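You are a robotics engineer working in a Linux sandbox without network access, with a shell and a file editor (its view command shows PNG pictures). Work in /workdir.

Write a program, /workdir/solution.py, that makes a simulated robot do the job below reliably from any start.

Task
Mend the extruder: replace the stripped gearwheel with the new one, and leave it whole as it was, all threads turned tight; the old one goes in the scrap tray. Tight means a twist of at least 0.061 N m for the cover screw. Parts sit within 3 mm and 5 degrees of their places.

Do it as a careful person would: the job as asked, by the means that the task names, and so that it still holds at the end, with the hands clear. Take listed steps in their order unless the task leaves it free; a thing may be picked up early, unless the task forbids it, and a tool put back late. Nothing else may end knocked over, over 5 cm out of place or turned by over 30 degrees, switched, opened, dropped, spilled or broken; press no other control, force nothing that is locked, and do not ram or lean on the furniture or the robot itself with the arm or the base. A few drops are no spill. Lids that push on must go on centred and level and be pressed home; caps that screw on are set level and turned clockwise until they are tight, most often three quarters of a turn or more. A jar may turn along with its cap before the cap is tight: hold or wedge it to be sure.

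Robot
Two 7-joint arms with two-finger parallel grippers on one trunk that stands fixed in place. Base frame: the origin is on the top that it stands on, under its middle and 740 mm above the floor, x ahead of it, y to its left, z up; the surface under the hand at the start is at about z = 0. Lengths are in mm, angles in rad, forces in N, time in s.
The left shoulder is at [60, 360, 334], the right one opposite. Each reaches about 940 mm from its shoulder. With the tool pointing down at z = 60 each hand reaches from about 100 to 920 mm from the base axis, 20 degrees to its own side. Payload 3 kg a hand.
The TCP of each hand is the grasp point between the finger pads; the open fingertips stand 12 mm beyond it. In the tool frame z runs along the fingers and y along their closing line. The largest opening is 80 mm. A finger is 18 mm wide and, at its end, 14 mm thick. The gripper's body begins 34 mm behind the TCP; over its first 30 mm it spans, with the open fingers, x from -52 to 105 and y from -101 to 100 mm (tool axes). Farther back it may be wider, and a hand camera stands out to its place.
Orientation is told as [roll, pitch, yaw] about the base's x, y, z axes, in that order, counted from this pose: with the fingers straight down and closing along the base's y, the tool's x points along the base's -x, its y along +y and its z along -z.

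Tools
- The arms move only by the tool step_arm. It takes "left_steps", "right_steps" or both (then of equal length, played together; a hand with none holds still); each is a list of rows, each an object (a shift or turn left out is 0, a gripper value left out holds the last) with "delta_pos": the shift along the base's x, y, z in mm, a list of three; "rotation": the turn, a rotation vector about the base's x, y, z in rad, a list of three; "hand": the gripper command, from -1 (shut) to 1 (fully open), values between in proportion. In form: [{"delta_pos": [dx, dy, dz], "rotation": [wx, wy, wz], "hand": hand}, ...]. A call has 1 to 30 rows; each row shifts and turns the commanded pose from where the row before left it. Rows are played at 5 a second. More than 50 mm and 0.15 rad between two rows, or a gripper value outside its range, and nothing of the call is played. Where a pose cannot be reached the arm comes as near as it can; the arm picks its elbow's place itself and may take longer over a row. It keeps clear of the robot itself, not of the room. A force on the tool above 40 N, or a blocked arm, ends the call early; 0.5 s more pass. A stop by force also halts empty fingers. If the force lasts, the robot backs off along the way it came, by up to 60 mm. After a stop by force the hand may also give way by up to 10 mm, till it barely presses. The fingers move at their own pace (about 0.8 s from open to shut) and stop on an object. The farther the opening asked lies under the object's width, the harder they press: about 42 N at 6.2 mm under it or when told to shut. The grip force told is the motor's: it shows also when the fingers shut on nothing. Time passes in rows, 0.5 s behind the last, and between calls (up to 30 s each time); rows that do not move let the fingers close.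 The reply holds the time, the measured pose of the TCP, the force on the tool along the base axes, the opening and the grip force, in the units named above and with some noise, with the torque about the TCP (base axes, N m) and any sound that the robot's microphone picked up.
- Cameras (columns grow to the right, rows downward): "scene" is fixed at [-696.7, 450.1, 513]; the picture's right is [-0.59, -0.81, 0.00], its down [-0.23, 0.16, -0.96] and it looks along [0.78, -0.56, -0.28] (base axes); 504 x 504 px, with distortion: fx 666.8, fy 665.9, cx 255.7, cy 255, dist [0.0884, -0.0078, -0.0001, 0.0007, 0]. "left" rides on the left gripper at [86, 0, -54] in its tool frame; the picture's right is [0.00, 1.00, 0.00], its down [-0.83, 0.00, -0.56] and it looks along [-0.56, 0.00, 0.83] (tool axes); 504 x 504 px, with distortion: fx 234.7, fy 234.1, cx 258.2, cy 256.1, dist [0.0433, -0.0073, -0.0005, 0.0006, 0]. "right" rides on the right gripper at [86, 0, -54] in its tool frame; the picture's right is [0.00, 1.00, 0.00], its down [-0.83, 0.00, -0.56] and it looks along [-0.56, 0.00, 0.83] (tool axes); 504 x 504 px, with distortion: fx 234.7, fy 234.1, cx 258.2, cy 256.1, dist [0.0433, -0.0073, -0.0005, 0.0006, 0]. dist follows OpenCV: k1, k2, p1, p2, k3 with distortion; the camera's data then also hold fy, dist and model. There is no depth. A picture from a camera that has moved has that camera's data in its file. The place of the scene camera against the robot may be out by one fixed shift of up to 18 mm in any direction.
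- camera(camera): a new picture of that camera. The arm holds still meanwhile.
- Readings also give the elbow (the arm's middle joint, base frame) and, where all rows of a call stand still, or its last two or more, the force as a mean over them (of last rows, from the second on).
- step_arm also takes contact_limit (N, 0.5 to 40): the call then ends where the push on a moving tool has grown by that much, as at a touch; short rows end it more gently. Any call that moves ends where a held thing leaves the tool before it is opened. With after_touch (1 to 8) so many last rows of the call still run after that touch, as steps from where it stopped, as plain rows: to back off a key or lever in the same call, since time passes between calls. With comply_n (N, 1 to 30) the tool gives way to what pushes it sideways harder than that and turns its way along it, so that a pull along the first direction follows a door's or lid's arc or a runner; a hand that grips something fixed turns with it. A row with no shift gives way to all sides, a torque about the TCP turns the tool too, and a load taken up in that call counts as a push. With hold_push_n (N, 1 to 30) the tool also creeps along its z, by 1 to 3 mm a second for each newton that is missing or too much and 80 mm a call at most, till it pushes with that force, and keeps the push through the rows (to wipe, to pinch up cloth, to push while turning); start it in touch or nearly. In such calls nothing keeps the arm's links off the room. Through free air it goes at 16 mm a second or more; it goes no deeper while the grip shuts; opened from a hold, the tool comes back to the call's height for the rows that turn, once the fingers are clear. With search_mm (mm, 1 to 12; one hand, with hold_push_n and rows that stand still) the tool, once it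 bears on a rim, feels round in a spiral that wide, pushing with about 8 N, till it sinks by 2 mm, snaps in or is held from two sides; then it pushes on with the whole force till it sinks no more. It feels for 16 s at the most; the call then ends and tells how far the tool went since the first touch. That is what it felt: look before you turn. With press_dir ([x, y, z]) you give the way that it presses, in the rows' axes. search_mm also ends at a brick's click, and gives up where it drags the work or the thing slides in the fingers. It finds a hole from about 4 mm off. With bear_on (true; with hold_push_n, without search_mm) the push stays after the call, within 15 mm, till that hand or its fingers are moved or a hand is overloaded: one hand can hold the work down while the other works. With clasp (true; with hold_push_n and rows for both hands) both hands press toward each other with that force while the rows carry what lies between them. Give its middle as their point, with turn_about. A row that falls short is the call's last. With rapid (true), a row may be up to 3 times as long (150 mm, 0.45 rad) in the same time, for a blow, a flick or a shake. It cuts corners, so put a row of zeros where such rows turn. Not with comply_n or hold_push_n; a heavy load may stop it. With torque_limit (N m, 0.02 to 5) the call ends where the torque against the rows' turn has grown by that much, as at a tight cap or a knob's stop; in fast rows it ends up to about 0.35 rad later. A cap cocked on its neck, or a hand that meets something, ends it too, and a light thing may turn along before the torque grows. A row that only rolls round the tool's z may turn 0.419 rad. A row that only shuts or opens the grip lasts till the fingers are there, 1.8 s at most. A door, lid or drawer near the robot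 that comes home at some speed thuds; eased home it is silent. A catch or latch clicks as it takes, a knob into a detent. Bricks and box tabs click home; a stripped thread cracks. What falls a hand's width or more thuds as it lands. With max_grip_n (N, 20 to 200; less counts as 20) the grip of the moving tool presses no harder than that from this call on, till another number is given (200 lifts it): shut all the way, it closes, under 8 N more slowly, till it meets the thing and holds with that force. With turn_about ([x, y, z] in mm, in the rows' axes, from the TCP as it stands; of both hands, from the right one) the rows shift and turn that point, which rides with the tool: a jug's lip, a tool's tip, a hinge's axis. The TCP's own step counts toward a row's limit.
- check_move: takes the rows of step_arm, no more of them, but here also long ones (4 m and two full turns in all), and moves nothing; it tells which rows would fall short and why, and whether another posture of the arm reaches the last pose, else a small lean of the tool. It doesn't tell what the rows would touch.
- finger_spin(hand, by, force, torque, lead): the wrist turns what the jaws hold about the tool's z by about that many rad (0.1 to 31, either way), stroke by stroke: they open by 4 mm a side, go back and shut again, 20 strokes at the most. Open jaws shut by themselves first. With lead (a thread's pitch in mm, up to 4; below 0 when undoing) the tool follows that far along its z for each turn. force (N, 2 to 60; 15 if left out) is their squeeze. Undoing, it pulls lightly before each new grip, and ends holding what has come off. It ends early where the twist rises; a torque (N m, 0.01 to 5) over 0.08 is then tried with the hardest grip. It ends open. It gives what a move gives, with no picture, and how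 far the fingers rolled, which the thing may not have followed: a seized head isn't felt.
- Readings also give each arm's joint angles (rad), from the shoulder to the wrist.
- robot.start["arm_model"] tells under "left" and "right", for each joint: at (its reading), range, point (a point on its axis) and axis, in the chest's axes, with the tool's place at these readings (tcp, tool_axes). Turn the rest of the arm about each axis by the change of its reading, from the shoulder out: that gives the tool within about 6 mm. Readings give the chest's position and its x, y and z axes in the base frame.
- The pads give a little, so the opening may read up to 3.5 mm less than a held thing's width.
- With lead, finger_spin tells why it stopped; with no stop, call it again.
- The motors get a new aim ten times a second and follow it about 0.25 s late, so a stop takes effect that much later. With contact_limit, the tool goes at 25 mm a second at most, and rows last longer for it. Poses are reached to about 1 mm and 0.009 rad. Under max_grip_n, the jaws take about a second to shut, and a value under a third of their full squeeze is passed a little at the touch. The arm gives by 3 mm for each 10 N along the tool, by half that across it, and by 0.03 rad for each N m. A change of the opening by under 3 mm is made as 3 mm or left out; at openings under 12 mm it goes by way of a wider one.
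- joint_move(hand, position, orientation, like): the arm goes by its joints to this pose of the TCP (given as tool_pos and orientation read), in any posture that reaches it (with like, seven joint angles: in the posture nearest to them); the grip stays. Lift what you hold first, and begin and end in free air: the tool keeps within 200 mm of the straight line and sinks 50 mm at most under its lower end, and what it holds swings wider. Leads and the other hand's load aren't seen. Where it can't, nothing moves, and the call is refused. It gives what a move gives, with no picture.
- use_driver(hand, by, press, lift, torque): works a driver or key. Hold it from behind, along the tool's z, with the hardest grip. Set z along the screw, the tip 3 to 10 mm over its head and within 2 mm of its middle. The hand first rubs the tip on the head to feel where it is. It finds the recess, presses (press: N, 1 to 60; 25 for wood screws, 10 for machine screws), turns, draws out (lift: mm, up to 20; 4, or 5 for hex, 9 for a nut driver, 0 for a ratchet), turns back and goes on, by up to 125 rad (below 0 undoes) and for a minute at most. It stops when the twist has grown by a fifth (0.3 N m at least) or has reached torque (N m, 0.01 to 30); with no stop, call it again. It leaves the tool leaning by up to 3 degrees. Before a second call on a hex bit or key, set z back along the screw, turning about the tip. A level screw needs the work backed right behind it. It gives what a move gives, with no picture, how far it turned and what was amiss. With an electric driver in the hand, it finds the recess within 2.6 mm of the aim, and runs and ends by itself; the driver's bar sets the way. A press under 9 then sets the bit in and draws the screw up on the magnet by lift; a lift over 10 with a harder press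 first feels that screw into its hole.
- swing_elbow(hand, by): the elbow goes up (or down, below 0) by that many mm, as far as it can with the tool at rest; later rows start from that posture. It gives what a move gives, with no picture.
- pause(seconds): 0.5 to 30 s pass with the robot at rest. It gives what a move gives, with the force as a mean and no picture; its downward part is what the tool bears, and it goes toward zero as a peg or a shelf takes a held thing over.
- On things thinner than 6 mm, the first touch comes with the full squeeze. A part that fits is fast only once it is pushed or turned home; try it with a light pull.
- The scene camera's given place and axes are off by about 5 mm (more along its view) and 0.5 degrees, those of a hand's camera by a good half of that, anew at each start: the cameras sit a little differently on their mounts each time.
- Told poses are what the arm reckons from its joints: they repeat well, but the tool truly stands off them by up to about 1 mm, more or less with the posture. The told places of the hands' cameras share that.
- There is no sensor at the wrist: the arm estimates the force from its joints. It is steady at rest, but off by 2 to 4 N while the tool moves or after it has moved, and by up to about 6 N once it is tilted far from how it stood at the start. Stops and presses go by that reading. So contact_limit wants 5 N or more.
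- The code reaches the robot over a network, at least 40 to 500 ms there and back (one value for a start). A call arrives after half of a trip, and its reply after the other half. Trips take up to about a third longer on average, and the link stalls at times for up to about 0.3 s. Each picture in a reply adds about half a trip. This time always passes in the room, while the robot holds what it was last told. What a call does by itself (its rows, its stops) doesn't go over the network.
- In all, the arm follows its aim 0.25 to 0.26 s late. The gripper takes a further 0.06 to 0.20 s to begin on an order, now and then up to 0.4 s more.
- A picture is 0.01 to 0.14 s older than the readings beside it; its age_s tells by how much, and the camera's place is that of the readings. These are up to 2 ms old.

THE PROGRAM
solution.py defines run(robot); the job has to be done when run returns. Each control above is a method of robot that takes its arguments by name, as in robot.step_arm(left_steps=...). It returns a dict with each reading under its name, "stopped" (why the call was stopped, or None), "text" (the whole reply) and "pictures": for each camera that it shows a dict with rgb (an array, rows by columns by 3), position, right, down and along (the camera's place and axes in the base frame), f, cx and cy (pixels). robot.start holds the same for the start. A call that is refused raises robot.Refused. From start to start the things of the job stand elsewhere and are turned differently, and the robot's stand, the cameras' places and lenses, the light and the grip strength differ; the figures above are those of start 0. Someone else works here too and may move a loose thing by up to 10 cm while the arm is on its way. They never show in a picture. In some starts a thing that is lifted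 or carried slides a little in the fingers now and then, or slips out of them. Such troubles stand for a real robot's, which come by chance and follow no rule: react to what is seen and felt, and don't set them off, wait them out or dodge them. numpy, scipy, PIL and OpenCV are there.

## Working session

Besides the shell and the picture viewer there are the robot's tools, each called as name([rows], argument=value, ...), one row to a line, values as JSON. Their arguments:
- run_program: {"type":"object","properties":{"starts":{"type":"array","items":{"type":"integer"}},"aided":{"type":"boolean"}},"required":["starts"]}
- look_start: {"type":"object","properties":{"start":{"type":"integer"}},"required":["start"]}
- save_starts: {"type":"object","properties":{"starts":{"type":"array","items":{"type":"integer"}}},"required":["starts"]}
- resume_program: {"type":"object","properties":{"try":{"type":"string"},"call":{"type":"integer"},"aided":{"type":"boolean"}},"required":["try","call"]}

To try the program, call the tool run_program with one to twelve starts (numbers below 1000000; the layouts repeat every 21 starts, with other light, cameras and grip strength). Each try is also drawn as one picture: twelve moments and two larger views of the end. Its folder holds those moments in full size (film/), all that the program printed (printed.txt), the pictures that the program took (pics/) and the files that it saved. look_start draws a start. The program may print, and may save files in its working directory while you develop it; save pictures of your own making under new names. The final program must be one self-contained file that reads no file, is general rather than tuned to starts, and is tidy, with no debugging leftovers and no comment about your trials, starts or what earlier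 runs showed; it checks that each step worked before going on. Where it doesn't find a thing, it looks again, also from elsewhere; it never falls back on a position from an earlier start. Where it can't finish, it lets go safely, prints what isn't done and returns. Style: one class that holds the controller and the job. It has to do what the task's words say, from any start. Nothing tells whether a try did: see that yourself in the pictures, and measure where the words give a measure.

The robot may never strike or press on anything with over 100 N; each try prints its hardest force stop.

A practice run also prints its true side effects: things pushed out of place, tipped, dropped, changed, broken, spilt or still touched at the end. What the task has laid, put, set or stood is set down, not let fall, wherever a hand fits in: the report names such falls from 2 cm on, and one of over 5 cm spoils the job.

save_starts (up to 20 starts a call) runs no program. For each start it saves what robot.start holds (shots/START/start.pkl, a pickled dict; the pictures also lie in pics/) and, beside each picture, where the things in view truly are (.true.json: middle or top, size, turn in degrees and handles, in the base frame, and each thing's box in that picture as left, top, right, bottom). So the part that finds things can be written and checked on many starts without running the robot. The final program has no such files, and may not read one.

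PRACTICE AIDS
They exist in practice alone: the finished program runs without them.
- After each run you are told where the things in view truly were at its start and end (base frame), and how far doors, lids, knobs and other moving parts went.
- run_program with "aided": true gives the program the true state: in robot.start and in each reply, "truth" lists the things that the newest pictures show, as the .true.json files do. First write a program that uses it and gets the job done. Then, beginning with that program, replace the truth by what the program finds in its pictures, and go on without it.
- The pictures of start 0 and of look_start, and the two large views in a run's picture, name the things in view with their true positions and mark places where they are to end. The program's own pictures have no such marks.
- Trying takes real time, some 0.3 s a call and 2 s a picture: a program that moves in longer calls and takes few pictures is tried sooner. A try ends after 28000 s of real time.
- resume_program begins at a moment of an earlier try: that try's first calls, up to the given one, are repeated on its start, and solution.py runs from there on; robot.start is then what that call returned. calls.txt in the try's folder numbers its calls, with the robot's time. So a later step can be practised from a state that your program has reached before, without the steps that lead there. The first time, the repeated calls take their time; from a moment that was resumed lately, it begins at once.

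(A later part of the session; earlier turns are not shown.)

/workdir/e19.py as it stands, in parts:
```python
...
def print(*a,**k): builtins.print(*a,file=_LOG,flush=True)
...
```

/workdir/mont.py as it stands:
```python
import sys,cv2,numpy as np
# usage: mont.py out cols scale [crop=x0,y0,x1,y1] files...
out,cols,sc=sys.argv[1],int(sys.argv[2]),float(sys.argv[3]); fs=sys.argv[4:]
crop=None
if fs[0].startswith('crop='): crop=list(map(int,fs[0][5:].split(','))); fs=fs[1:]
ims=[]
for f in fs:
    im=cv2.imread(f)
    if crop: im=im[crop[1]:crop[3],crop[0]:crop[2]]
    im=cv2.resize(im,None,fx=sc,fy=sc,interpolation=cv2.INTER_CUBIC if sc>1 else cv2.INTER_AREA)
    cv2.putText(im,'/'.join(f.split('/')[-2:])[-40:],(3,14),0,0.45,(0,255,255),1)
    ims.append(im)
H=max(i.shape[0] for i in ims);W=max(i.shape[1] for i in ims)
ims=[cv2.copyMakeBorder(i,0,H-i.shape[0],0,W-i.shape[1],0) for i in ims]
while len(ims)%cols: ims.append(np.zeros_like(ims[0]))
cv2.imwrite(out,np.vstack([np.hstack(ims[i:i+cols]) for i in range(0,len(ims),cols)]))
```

```bash
cd /workdir && ls && wc -l src/*.py && cat src/head.py src/util.py src/init.py src/motion.py src/plan.py
```

```text
e1.py
e10.py
e11.py
e12.py
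e12.tmp
e13.py
e14.py
e15.py
e16.py
e17.py
e18.py
e19.py
e2.py
e3.py
e4.py
e5.py
e6.py
e7.py
e8.py
e9.py
hand.py
kin.py
lib0.py
lib1.py
man.py
mk.sh
mont.py
pics
runs
shots
solution.py
src
start0
tab.py
tmp
  15 src/head.py
  14 src/init.py
  79 src/motion.py
  41 src/plan.py
  38 src/util.py
 187 total
"""Mend the extruder: swap its stripped gearwheel for the new one.

The left hand does the work and its camera does the looking. The two cover screws are
turned with the fingers and stay in the cover while it is off.
Lengths are in mm and angles in rad. A hand pose is (x, y, z, yaw, tilt): the fingers
close along a level line, and tilt is the lean about that line.
"""
import re

import cv2
import numpy as np
from scipy.optimize import least_squares, minimize
from scipy.spatial.transform import Rotation

UP = np.array([0.0, 0.0, 1.0])
FINGERS_DOWN = np.diag([-1.0, 1.0, -1.0])
LEFT_SHOULDER = np.array([60.0, 360.0, 334.0])
RIGHT_BASE = np.array([60.0, -360.0])

# The hand as boxes in the tool frame: x, y and z ranges. A finger's y counts from its pad.
HAND_BOXES = [(-25, 25, -102, 102, -70, -34), (-31, 31, -104, 104, -115, -70), (-53, -28, -18, 18, -81, -42),
              (72, 108, -17, 17, -82, -45), (28, 72, -6, 6, -95, -62), (-46, 46, -46, 92, -160, -105),
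              (-52, 52, -52, 52, -280, -160)]
FINGER_BOXES = [(-9, 9, 0, 14, -4, 12), (-11, 11, 6, 22, -18, -4), (-12, 12, 10, 27, -34, -18)]


def wrap(angle):
    return (angle + np.pi) % (2 * np.pi) - np.pi


def unit(vector):
    return vector / np.maximum(np.linalg.norm(vector, axis=-1, keepdims=True), 1e-9)


def turned(yaw, tilt=0.0):
    """The axes of a frame that is leant about its y, then turned about the vertical."""
    c, s, ct, st = np.cos(yaw), np.sin(yaw), np.cos(tilt), np.sin(tilt)
    return np.array([[c * ct, -s, c * st], [s * ct, c, s * st], [-st, 0, ct]])


def tool_frame(pose):
    return turned(pose[3], pose[4]) @ FINGERS_DOWN


def box_surface(box, spacing):
    axes = [np.linspace(a, b, int(np.ceil((b - a) / spacing)) + 1) for a, b in np.reshape(box, (3, 2))]
    grid = np.stack(np.meshgrid(*axes), -1).reshape(-1, 3)
    return grid[((grid == grid.min(0)) | (grid == grid.max(0))).any(1)]


def box_distance(points, half):
    beyond = np.abs(points) - half
    return np.linalg.norm(np.maximum(beyond, 0), axis=1) + np.minimum(beyond.max(1), 0)


class ExtruderRepair:
    def __init__(self, robot):
        self.robot = robot
        self.state = robot.start
        self.aim = np.zeros(5)
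        self.aim, self.aim_frame = self.measured(), self.measured_frame()
        self.right_parked = False
        self.obstacles = {}
        self.body_points = np.vstack([box_surface(box, 14) for box in HAND_BOXES])
        self.finger_points = np.vstack([box_surface(box, 7) for box in FINGER_BOXES])
        self.ball_points = unit(box_surface((-1, 1) * 3, 0.5))

    # ------------------------------------------------------------------ arm

    def call(self, name, **arguments):
        reply = getattr(self.robot, name)(**arguments)
        if "left_tool_pos" in reply:
            self.state = reply
        return reply

    @property
    def width(self):
        return self.state["left_gripper_width"]

    def measured(self):
        """The pose as read, with the yaw counted on from the commanded one."""
        _, tilt, yaw = self.state["left_orientation"]
        return np.array([*self.state["left_tool_pos"], self.aim[3] + wrap(yaw - self.aim[3]), tilt])

    def measured_frame(self):
        return Rotation.from_euler("xyz", self.state["left_orientation"]).as_matrix() @ FINGERS_DOWN

    def rows(self, path, step, turn_step):
        """Rows from the commanded pose through the path, and the pose and frame after each."""
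        rows, after = [], []
        pose, frame = self.aim, self.aim_frame
        for goal in path:
            start, change = pose, goal - pose
            only_rolls = abs(goal[4]) + abs(pose[4]) < 1e-6 and np.linalg.norm(change[:3]) < 2
            turn_limit = max(turn_step, 0.41) if only_rolls else turn_step
            count = int(np.ceil(max(np.linalg.norm(change[:3]) / step, np.hypot(*change[3:]) / turn_limit, 1)))
            for i in range(1, count + 1):
                wanted = start + change * i / count
                shift = np.round(wanted[:3] - pose[:3], 1)  # the arm takes tenths of a mm
                turn = Rotation.from_matrix(tool_frame(wanted) @ frame.T).as_rotvec()
                pose, frame = np.r_[pose[:3] + shift, wanted[3:]], tool_frame(wanted)
                rows.append({"delta_pos": shift.tolist(), "rotation": turn.tolist()})
                after.append((pose, frame))
        return rows, after

    def move(self, *path, step=40, rest=0, **options):
        """Go through the poses. Returns None, or why the move ended early."""
        rows, after = self.rows(path, step, 0.13)
        rows += [{}] * rest
        after += [after[-1]] * rest
        for first in range(0, len(rows), 30):
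            reply = self.call("step_arm", left_steps=rows[first:first + 30], **options)
            why = reply["stopped"] or next((key for key in reply if "out of reach" in key), None)
            last, last_frame = after[min(first + 30, len(rows)) - 1]
            if why is None:
                self.aim, self.aim_frame = last, last_frame
                continue
            if "row's line" in why and len(path) == 1:
                line = last - self.aim
                done = (self.measured() - self.aim)[:3] @ line[:3] / max(line[:3] @ line[:3], 1e-9)
                self.aim = self.aim + line * np.clip(done, 0, 1)
                self.aim_frame = tool_frame(self.aim)
            else:
                self.aim = after[first][0]
                self.aim, self.aim_frame = self.measured(), self.measured_frame()
            return why
        return None

    def shift(self, change, **options):
        return self.move(self.aim + np.r_[change, 0, 0], **options)

    def grip(self, width):
        self.call("step_arm", left_steps=[{"hand": width / 40 - 1}])
        return self.width

    def turn_right_shoulder(self, point):
        """Park the right arm aside, with the narrow side of its shoulder toward the point."""
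        bearing = np.arctan2(point[1] - RIGHT_BASE[1], point[0] - RIGHT_BASE[0])
        shoulder = float(np.clip((bearing + 1.7) % np.pi - 1.7, -1.7, 1.2))
        if abs(shoulder - self.state["right_joint angles"][0]) > 0.2 or not self.right_parked:
            try:
                self.call("joint_move", hand="right", position=[60, -924, 456], orientation=[0, 0, -0.77],
                          like=[shoulder, 0, -1.57 - shoulder, 1.75, 0, 1.39, -0.8])
                self.right_parked = True
            except self.robot.Refused:
                pass
    # ------------------------------------------------------------------ keeping clear

    def hand_points(self, pose, width):
        """Points on the surface of the hand, and of the wrist behind it, in the base frame."""
        frame = tool_frame(pose)
        fingers = self.finger_points + [0, width / 2, 0]
        points = np.vstack([fingers, fingers * [1, -1, 1], self.body_points]) @ frame.T + pose[:3]
        wrist = pose[:3] - 215 * frame[:, 2]
        inward = LEFT_SHOULDER - wrist
        inward = unit(inward - (inward @ frame[:, 2]) * frame[:, 2])
        return np.vstack([points, wrist + 88 * inward + 70 * self.ball_points])

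    def clearance(self, pose, width, ignore=()):
        """The least distance between the hand and the things around it."""
        points = self.hand_points(pose, width)
        gap = points[2 * len(self.finger_points):, 2].min()
        for name, (centre, axes, half) in self.obstacles.items():
            if name not in ignore:
                gap = min(gap, box_distance((points - centre) @ axes, half).min())
        return gap

    def path_clearance(self, path, width, ignore=()):
        gap = np.inf
        for start, end in zip(path, path[1:]):
            change = end - start
            count = int(np.ceil(max(np.linalg.norm(change[:3]) / 15, np.hypot(*change[3:]) / 0.15, 1)))
            for i in range(1, count + 1):
                gap = min(gap, self.clearance(start + change * i / count, width, ignore))
                if gap < 0:
                    return gap
        return gap

    def first_short(self, path):
        """The index of the first pose of the path that the arm cannot get to, or None."""
        rows, after = self.rows(path, 1000, 1.0)
        report = self.robot.check_move(left_steps=rows).get("left hand would fall short")
        if not report:
            return None
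        row = re.search(r"row (\d+)", report)
        reached = after[:int(row.group(1)) - 1] if row else []
        return sum(any(np.allclose(pose, goal, atol=0.06) for pose, _ in reached) for goal in path)
```

```bash
cd /workdir && cat kin.py && cat lib0.py lib1.py | head -250
```

```text
import numpy as np, pickle
from scipy.spatial.transform import Rotation as Rot
from scipy.optimize import least_squares
R0=np.diag([-1.,1,-1])
def rpy2R(o): return Rot.from_euler('xyz',o).as_matrix()@R0
def down(yaw=0,pitch=0,roll=0):
    return Rot.from_euler('z',yaw).as_matrix()@Rot.from_euler('xy',[roll,pitch]).as_matrix()@R0
class Arm:
    def __init__(s,start,h):
        m=start['arm_model'][h]
        s.at=np.array(m['at']); s.rng=np.array(m['range']); s.pt=np.array(m['point']); s.ax=np.array(m['axis'])
        s.ax/=np.linalg.norm(s.ax,axis=1)[:,None]
        s.tcp=np.array(m['tcp']); s.R=np.array(m['tool_axes']).T
        s.c=np.array(start['chest position'])
    def fk(s,q,all=False):
        R=np.eye(3); t=np.zeros(3); pts=[]; axs=[]
        for i in range(7):
            pts.append(R@s.pt[i]+t+s.c); axs.append(R@s.ax[i])
            Ri=Rot.from_rotvec(s.ax[i]*(q[i]-s.at[i])).as_matrix()
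            t=t+R@(s.pt[i]-Ri@s.pt[i]); R=R@Ri
        p=R@s.tcp+t+s.c
        return (p,R@s.R,np.array(pts),np.array(axs)) if all else (p,R@s.R)
    def ik(s,p,R,q0,n=100,margin=0.03):
        q=np.array(q0,float); lo=s.rng[:,0]+margin; hi=s.rng[:,1]-margin
        for it in range(n):
            a,B,P,A=s.fk(q,True)
            e=np.r_[(p-a)/300,Rot.from_matrix(R@B.T).as_rotvec()]
            if np.abs(e).max()<1e-3: return q,True
            J=np.vstack([np.cross(A,a-P).T/300,A.T])
            for k in range(2):
                dq=J.T@np.linalg.solve(J@J.T+1e-3*np.eye(6),e)
                bl=((q<=lo+1e-6)&(dq<0))|((q>=hi-1e-6)&(dq>0))
                if not bl.any(): break
                J[:,bl]=0
            dq*=min(1,0.3/np.abs(dq).max())
            q=np.clip(q+dq,lo,hi)
        return q,False
if __name__=='__main__':
    st=pickle.load(open('shots/0/start.pkl','rb'))
    rs=np.random.RandomState(0)
    np.set_printoptions(precision=2,suppress=True,linewidth=200)
    for h in['left','right']:
        a=Arm(st,h)
        for p in [(253,-155,88),(203,-155,88),(253,-232,88),(253,-332,88),(253,-378,88),(253,-432,88),(253,-432,160),(253,-410,60),(248,-255,25),(39,-180,25),(137,-228,25),(247,-417,25),(315,-410,25),(346,-366,25),(190,-380,20),(120,-570,20),(204,-612,130),(237,-366,130),(183,-527,130)]:
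            sols=[]
            for k in range(12):
                q0=a.at if k==0 else rs.uniform(a.rng[:,0],a.rng[:,1])
                q,ok=a.ik(np.array(p,float),down(),q0)
                if ok: sols.append((k,q))
            print(h,p,len(sols),*( [sols[0][0],sols[0][1],a.fk(sols[0][1],True)[2][3].round()] if sols else []))
import numpy as np, cv2, pickle, json
from scipy.spatial.transform import Rotation as Rot
import builtins
_LOG=open('log.txt','w')
def print(*a,**k):
    k.pop('file',None); builtins.print(*a,file=_LOG,flush=True)
R0=np.diag([-1.,1,-1])
def rpy2R(o): return Rot.from_euler('xyz',o).as_matrix()@R0
def R2rpy(R): return Rot.from_matrix(R@R0).as_euler('xyz')
def down(yaw=0,pitch=0,roll=0):
    return Rot.from_euler('z',yaw).as_matrix()@Rot.from_euler('xy',[roll,pitch]).as_matrix()@R0
class X:
    def __init__(s,robot):
        s.r=robot; s.last=robot.start; s.n=0; s.log=[]
        s.truth={}
        s.note(robot.start)
    def note(s,rep):
        s.last={**s.last,**rep}
        for t in rep.get('truth',[]) or []:
            if isinstance(t,dict): s.truth.setdefault(t['name'],[]).append(t)
        return rep
    def call(s,name,show=False,**k):
        rep=getattr(s.r,name)(**k)
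        if name!='check_move': s.note(rep)
        if show: print('>>',name,{a:b for a,b in k.items() if 'steps' not in a},'\n',s.short(rep))
        return rep
    def short(s,rep,h=None):
        L=[l for l in rep['text'].split('\n') if not l.startswith(('chest','pictures')) and not l.startswith(getattr(s,'mute','right_'))]
        return ' | '.join(l.replace('left_','').replace('right_','') for l in L if not any(w in l for w in getattr(s,'hide',('elbow','joint angles','joints allow'))))
    def pos(s,h): return np.array(s.last[h+'_tool_pos'],float)
    def R(s,h): return rpy2R(s.last[h+'_orientation'])
    def rows(s,h,p,R=None,step=40,hand=None,astep=0.14):
        d=np.array(p,float)-s.pos(h)
        w=Rot.from_matrix(R@s.R(h).T).as_rotvec() if R is not None else np.zeros(3)
        n=max(1,int(np.ceil(np.linalg.norm(d)/step)),int(np.ceil(np.linalg.norm(w)/astep)))
        row={'delta_pos':(d/n).tolist(),'rotation':(w/n).tolist()}
        if hand is not None: row['hand']=hand
        return [row]*n
    def go(s,h,p,R=None,step=40,hand=None,show=False,**k):
        rows=s.rows(h,p,R,step,hand)
        for i in range(0,len(rows),30):
            rep=s.call('step_arm',show=show,**{h+'_steps':rows[i:i+30]},**k)
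            if rep['stopped']:
                print('STOPPED',rep['stopped']); break
        return rep
    def grip(s,h,w,show=False,**k):
        return s.call('step_arm',show=show,**{h+'_steps':[{'hand':w/40-1}]},**k)
    def pic(s,cam,name):
        rep=s.call('camera',camera=cam)
        p=dict(rep['pictures'][cam]); 
        d={k:v for k,v in s.last.items() if k!='pictures'}
        pickle.dump((p,d),open(f'{name}.pkl','wb'))
        cv2.imwrite(f'{name}.png',p['rgb'][...,::-1])
        return p
def tr(x,names=('cover screw','extruder cover','extruder body','gearwheel')):
    print('   T',' ; '.join(f"{t['name'].split()[-1][:4] if 'strip' not in t['name'] else 'old'} {[int(v) for v in t['centre']]} y{t.get('yaw')} t{t.get('tilt')}" for t in x.last.get('truth',[]) if any(n in t['name'] for n in names)))

def park(x):
    p=x.pos('right'); q=x.pos('left')
    x.call('step_arm',right_steps=[{'delta_pos':[0,0,(450-p[2])/5]}]*5,left_steps=[{'delta_pos':[0,0,(380-q[2])/5]}]*5)
    x.go('right',[200,-820,450],down(-1.0),step=48)
def roll(x,h,a,dz=0,hand=None,extra=0,step=0.41,**k):
    # a: turn about base z
    n=int(np.ceil(abs(a)/step)); 
    z=x.R(h)[:,2]
    rows=[{'rotation':[0,0,a/n],'delta_pos':[0,0,dz/n]} for i in range(n)]
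    return x.call('step_arm',**{h+'_steps':rows+[{}]*extra},**k)
def look(x,name=None):
    if name: x.pic('left',name)
    else: x.call('camera',camera='left')
    tr(x)
def safe(f):
    def g(robot):
        try: f(robot)
        except Exception:
            import traceback; print(traceback.format_exc())
    return g
class Y(X):
    """left hand with tracked commanded pose"""
    def __init__(s,robot):
        super().__init__(robot)
        if "left_tool_pos" not in s.last: s.call("pause",seconds=0.5)
        s.sync()
    def sync(s):
        s.p=s.pos('left'); s.Rc=s.R('left')
    def play(s,rows,show=False,**k):
        rep=None
        out=[]; want=np.zeros(3); got=np.zeros(3)
        for r in rows:
            r=dict(r)
            if 'delta_pos' in r:
                want+=r['delta_pos']; d=np.round(want-got,1); got+=d; r['delta_pos']=d.tolist()
            if 'rotation' in r: r['rotation']=np.round(r['rotation'],4).tolist()
            out.append(r)
        rows=out
        for i in range(0,len(rows),30):
            part=rows[i:i+30]
            rep=s.call('step_arm',show=show,left_steps=part,**k)
            if rep['stopped'] or any('out of reach' in a for a in rep):
                print('STOP',rep['stopped'],[a for a in rep if 'out of reach' in a]); s.sync(); return rep
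            for r in part:
                s.p=s.p+np.array(r.get('delta_pos',[0,0,0])); s.Rc=Rot.from_rotvec(r.get('rotation',[0,0,0])).as_matrix()@s.Rc
        return rep
    def mv(s,p=None,R=None,step=40,w=None,still=0,**k):
        d=np.zeros(3) if p is None else np.array(p,float)-s.p
        v=Rot.from_matrix(R@s.Rc.T).as_rotvec() if R is not None else np.zeros(3)
        n=max(1,int(np.ceil(np.linalg.norm(d)/step)),int(np.ceil(np.linalg.norm(v)/0.14)))
        row={'delta_pos':(d/n).tolist(),'rotation':(v/n).tolist()}
        if w is not None: row['hand']=w/40-1
        return s.play([row]*n+[{}]*still,**k)
    def yaw(s):
        M=s.Rc@R0; return np.arctan2(M[1,0],M[0,0])
    def turn(s,a,dz=0,pre=[],post=[],**k):
        n=int(np.ceil(abs(a)/0.41))
        return s.play(pre+[{'rotation':[0,0,a/n],'delta_pos':[0,0,dz/n]}]*n+post,**k)
    def g(s,w,**k): return s.play([{'hand':w/40-1}],**k)
    def st(s,tag=''):
        L=s.last
        print(tag,'t',L['t'],'p',L['left_tool_pos'],'o',L['left_orientation'],'F',L.get('left_contact_force'),'w',L['left_gripper_width'],L['left_grasp_force'],'tz',L['left_torque'][2])
```

```bash
cd /workdir && cat e17.py && cat e19.py && cat mk.sh && python3 -c "
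import pickle
st=pickle.load(open('shots/0/start.pkl','rb'))
print(st.keys())
print(st['arm_model'])
"
```

```text
NAMES={'gearwheel':'new','extruder body':'body','extruder cover':'cov','cover screw':'scr','stripped gearwheel':'old','scrap tray':'tray','red hex driver':'drv'}
class Q(Y):
    def note(s,rep):
        super().note(rep)
        odd=[k for k in rep if not k.startswith(('left_','right_','chest','left joints','right joints')) and k not in('t','text','stopped','pictures','truth','arm_model')]
        if odd: print('ODD',rep.get('t'),{k:rep[k] for k in odd})
        return rep
    def T(s,tag='',pic=None):
        if pic: s.pic('left',pic)
        else: s.call('camera',camera='left')
        out=[]
        if not hasattr(s,'seen'): s.seen={}
        for i,t in enumerate(s.last['truth']):
            if t['name'] in NAMES:
                k=NAMES[t['name']]; d=f"{[int(v) for v in t['centre']]}y{t['yaw']:.0f}t{t['tilt']}".replace(' ','')
                if k=='scr' or s.seen.get(k)!=d: out.append(k+d)
                s.seen[k]=d
        print(f"{tag:8s} t={s.last['t']} p={np.round(s.pos('left')).astype(int).tolist()} w={s.last['left_gripper_width']}",' '.join(out))
    def at(s,n): return np.array(s.truth[n][-1]['centre'],float)
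    def carry(s,p,**k):
        r=s.mv(p,**k)
        if r['stopped'] and 'left the tool' in r['stopped']:
            s.call('pause',seconds=1); s.T('LOST','lost0'); s.g(60); s.mv([s.p[0],s.p[1],170]); s.T('LOST','lost1'); s.pic('scene','lost2'); raise SystemExit
def undo(x,px,py):
    x.mv([px,py,110],down(-1.5),w=16)
    x.turn(-3.3); x.T('scr')
    x.mv([px,py,91.5],step=5)
    for k in range(7):
        x.g(0); x.turn(5.45,dz=0.68); x.g(16)
        if k<6: x.turn(-5.45)
    x.mv([px,py,120],step=10)
    x.turn(-2.15)
def job(x):
    D=down(-np.pi/2)
    park(x); x.sync()
    x.mv([290,-180,380],down(0,0.45)); x.T('over','over')
    e=x.at('extruder body'); x.mv([e[0],e[1],200],down(-1.0));  x.mv([e[0],e[1],130],down(-1.5)); x.T('near'); e=x.at('extruder body')
    undo(x,e[0],e[1]+27); x.T('undone'); e=x.at('extruder body')
    undo(x,e[0],e[1]-27); x.T('undone'); e=x.at('extruder body')
    x.mv([e[0],e[1],120],D,w=60); x.mv([e[0],e[1],80],step=10); x.g(0); x.T('grip')
    x.carry([e[0],e[1],90],step=1.5,contact_limit=7); x.T('lift')
    x.carry([e[0],e[1],103],step=5); x.T('lift')
    g=x.at('gearwheel')
    P=np.array([e[0]-110,e[1]+(30 if g[0]>200 or abs(g[1]-e[1]-30)>90 else -50)])
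    x.carry([*P,103],step=20); x.T('carried'); x.carry([*P,24],step=20); x.T('low')
    x.carry([*P,14],step=1.5,contact_limit=6); x.g(56); x.mv([*P,110],step=20); x.T('parked')
    e=x.at('extruder body')
    x.mv([e[0],e[1]-5,110],w=40); x.T('ov old'); o=x.at('stripped gearwheel'); x.mv([o[0],o[1],67],step=10); x.g(0); x.T('grip')
    x.carry([o[0],o[1],103],step=6); x.T('lift'); t=x.at('scrap tray')
    x.carry([t[0],t[1],103],step=20); x.T('carried'); t=x.at('scrap tray'); x.carry([t[0],t[1],33],step=20); x.T('low')
    x.carry([t[0],t[1],20],step=1.5,contact_limit=6); x.g(36); x.mv([t[0],t[1],130],step=20); x.T('scrapped')
    g=x.at('gearwheel')
    x.mv([g[0],g[1],130],w=45); x.T('ov new'); g=x.at('gearwheel'); x.mv([g[0],g[1],70],step=20); x.T('ov new');  g=x.at('gearwheel')
    x.mv([g[0],g[1],g[2]+4.5],step=10); x.T('at new'); x.g(0); x.T('grip')
    x.carry([g[0],g[1],103],step=15); x.T('lift'); e=x.at('extruder body')
    x.carry([e[0],e[1]-5,103],step=20); x.T('carried'); e=x.at('extruder body'); x.carry([e[0],e[1]-5,79],step=8); x.T('low')
    x.carry([e[0],e[1]-5,64],step=1,contact_limit=6); x.T('in'); x.g(36); x.mv([e[0],e[1]-5,110],step=10); x.T('free')
    c=x.at('extruder cover'); x.mv([c[0],c[1],110],w=60); x.T('ov cov'); c=x.at('extruder cover'); x.mv([c[0],c[1],17],step=15); x.T('at cov'); x.g(0); x.T('grip')
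    x.carry([c[0],c[1],103],step=15); x.T('lift'); e=x.at('extruder body')
    x.carry([e[0],e[1],103],step=20); x.T('carried'); x.carry([e[0],e[1],90],step=8); x.carry([e[0],e[1],77],step=1,contact_limit=6); x.T('on')
    x.g(56); x.mv([e[0],e[1],130],step=10); x.T('end','end')
@safe
def run(robot):
    try: job(Q(robot))
    except SystemExit: pass
import builtins
_LOG=open('log.txt','w')
def print(*a,**k): builtins.print(*a,file=_LOG,flush=True)
L={0:[(253,-305),(137,-228,0),(205,-515),(467,-303,-84)],3:[(203,-155),(39,-180,0),(265,-379),(450,-171,-87)],7:[(253,-155),(141,-220,0),(319,-387),(490,-153,-91)],
9:[(203,-155),(282,-164,0),(229,-364),(421,-198,-90)],13:[(253,-205),(247,-417,4),(301,-419),(505,-207,-85)],15:[(253,-205),(223,-365,4),(268,-420),(502,-215,-91)],
16:[(253,-305),(251,-416,0),(183,-527),(503,-312,-102)],17:[(253,-205),(210,-315,10),(226,-426),(458,-232,-94)],19:[(253,-305),(315,-410,0),(204,-519),(474,-306,-88)],
10:[(253,-205),(119,-107,0),(238,-429),(475,-227,-101)],12:[(253,-205),(346,-366,0),(241,-405),(507,-207,-99)],2:[(253,-385),(339,-247,0),(204,-612),(475,-424,-92)]}
def setobs(x,e,d,l):
    a=np.radians(l[2]+90); A=turned(a,0.47); foot=np.array([l[0],l[1],0])-96*turned(a)[:,0]
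    x.obstacles={'ex':(np.array([*e,37.]),np.eye(3),np.array([22,36,37.])),'tray':(np.array([e[0]-5,e[1]+150,13.]),np.eye(3),np.array([43,50,13.])),
      'drv':(np.array([*d,75.]),np.eye(3),np.array([12,12,75.])),'leaf':(foot+A@[30,0,150],A,np.array([30,212,150.]))}
def run(robot):
  try:
    x=ExtruderRepair(robot)
    p=x.state['right_tool_pos']
    x.call('step_arm',right_steps=[{'delta_pos':[0,0,(450-p[2])/5]}]*5)
    x.move(np.r_[x.aim[:2],380,0,0])
    x.turn_right_shoulder((253,-250)); print(x.state['t'],x.state['right_joint angles'],x.state['right_tool_pos'])
    x.move(np.array([290,-100,330,0,0.])); x.move(np.array([290,-100,200,-2.,0.]))
    yaws=np.arange(0.5,-5.4,-0.52)
    print('yaws',yaws.round(1))
    for n,(e,g,d,l) in L.items():
        setobs(x,e,d,l); x.turn_right_shoulder(g); print(n,g,x.state['t'],x.state['right_joint angles'][:3])
        for tilt in(-0.5,-0.25,0,0.25,0.5):
            s=''
            for yaw in yaws:
                G=np.array([g[0],g[1],g[2]+20,yaw,tilt]); c=x.clearance(G,38)
                if c<4: s+='  . '; continue
                f=x.first_short([np.r_[290,-100,200,yaw,tilt],G+[0,0,90,0,0],G])
                s+=f'{min(c,99):3.0f} ' if f is None else f'  {"abc"[f]} '
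            print(f'   {tilt:5.2f}',s)
    for P in[(253,-358),(253,-378),(253,-412),(253,-420),(253,-332),(253,-278),(203,-182),(203,-128)]:
        x.turn_right_shoulder(P); s=''
        for yaw in yaws:
            G=np.array([*P,92,yaw,0]); f=x.first_short([np.r_[290,-100,200,yaw,0],G+[0,0,25,0,0],G]); s+='  o ' if f is None else f'  {"abc"[f]} '
        print(P,s)
  except Exception:
    import traceback; print(traceback.format_exc())
#!/bin/bash
cat lib0.py lib1.py "$1" > solution.py
dict_keys(['stopped', 'text', 't', 'left_tool_pos', 'left_orientation', 'left_contact_force', 'left_torque', 'left_gripper_width', 'left_grasp_force', 'left_joint angles', 'left_elbow', 'right_tool_pos', 'right_orientation', 'right_contact_force', 'right_torque', 'right_gripper_width', 'right_grasp_force', 'right_joint angles', 'right_elbow', 'chest position', 'chest axes', 'pictures', 'arm_model'])
{'left': {'at': [0.65258, 0.21904, 0.07138, 1.71653, -0.01763, 1.20707, 0.72902], 'range': [[-2.86234, 2.86234], [-1.72788, 1.72788], [-2.86234, 2.86234], [0.10472, 3.03687], [-2.86234, 2.86234], [-0.57596, 3.12414], [-3.64774, 2.07694]], 'point': [[60.0, 360.0, 0.0], [60.0, 360.0, 0.0], [114.6, 318.3, 308.5], [174.8, 264.9, 290.6], [465.5, 7.6, 230.9], [465.5, 7.6, 230.9], [531.2, -50.9, 123.9]], 'axis': [[0.0, 0.0, -1.0], [0.6072, 0.7946, 0.0], [-0.1726, 0.1319, -0.9761], [0.6609, 0.7503, -0.0155], [-0.6975, 0.6218, 0.3561], [0.6657, 0.7462, 0.0009], [-0.0003, -0.001, 1.0]], 'slides': [False, False, False, False, False, False, False], 'tcp': [531.2, -50.8, 23.9], 'tool_axes': [[-1.0, -0.0005, -0.0003], [-0.0005, 1.0, 0.001], [0.0003, 0.001, -1.0]]}, 'right': {'at': [-0.36774, -0.42115, 0.00105, 2.51101, 0.00052, 1.05191, -0.36757], 'range': [[-2.86234, 2.86234], [-1.72788, 1.72788], [-2.86234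, 2.86234], [0.10472, 3.03687], [-2.86234, 2.86234], [-0.57596, 3.12414], [-3.64774, 2.07694]], 'point': [[60.0, -360.0, 0.0], [60.0, -360.0, 0.0], [-60.5, -313.6, 288.4], [9.8, -340.6, 322.2], [359.2, -474.8, 203.3], [359.2, -474.8, 203.3], [441.3, -506.4, 96.3]], 'axis': [[0.0, 0.0, 1.0], [0.3595, 0.9332, 0.0], [-0.3814, 0.1469, 0.9127], [0.3586, 0.9335, -0.0004], [0.8104, -0.3116, -0.4961], [0.3589, 0.9334, 0.0], [-0.0002, 0.0001, -1.0]], 'slides': [False, False, False, False, False, False, False], 'tcp': [441.3, -506.4, -3.7], 'tool_axes': [[-1.0, -0.0005, 0.0002], [-0.0005, 1.0, 0.0001], [-0.0002, 0.0001, -1.0]]}}
```

View /workdir/start0/pics/000_scene.png

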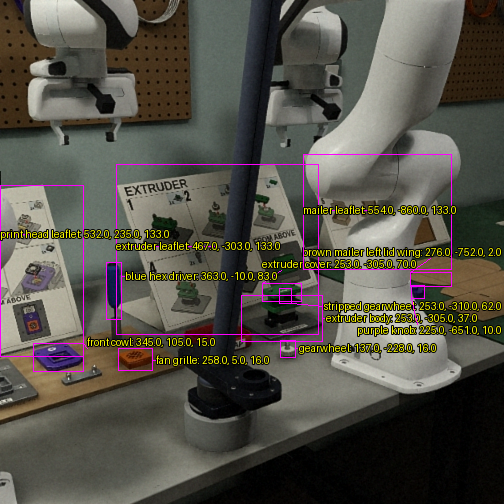

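```bash
cd /workdir && ls runs/008_start34 runs/008_start36 && python3 mont.py tmp/m.png 2 1.5 runs/008_start34/over2.png runs/008_start34/gear.png runs/008_start36/over2.png runs/008_start36/gear.png
```

```text
runs/008_start34:
calls.txt
ex.pkl
ex.png
film
film.png
gear.pkl
gear.png
over1.pkl
over1.png
over2.pkl
over2.png
pics
printed.txt
solution.py

runs/008_start36:
calls.txt
ex.pkl
ex.png
film
film.png
gear.pkl
gear.png
over1.pkl
over1.png
over2.pkl
over2.png
pics
printed.txt
solution.py
```

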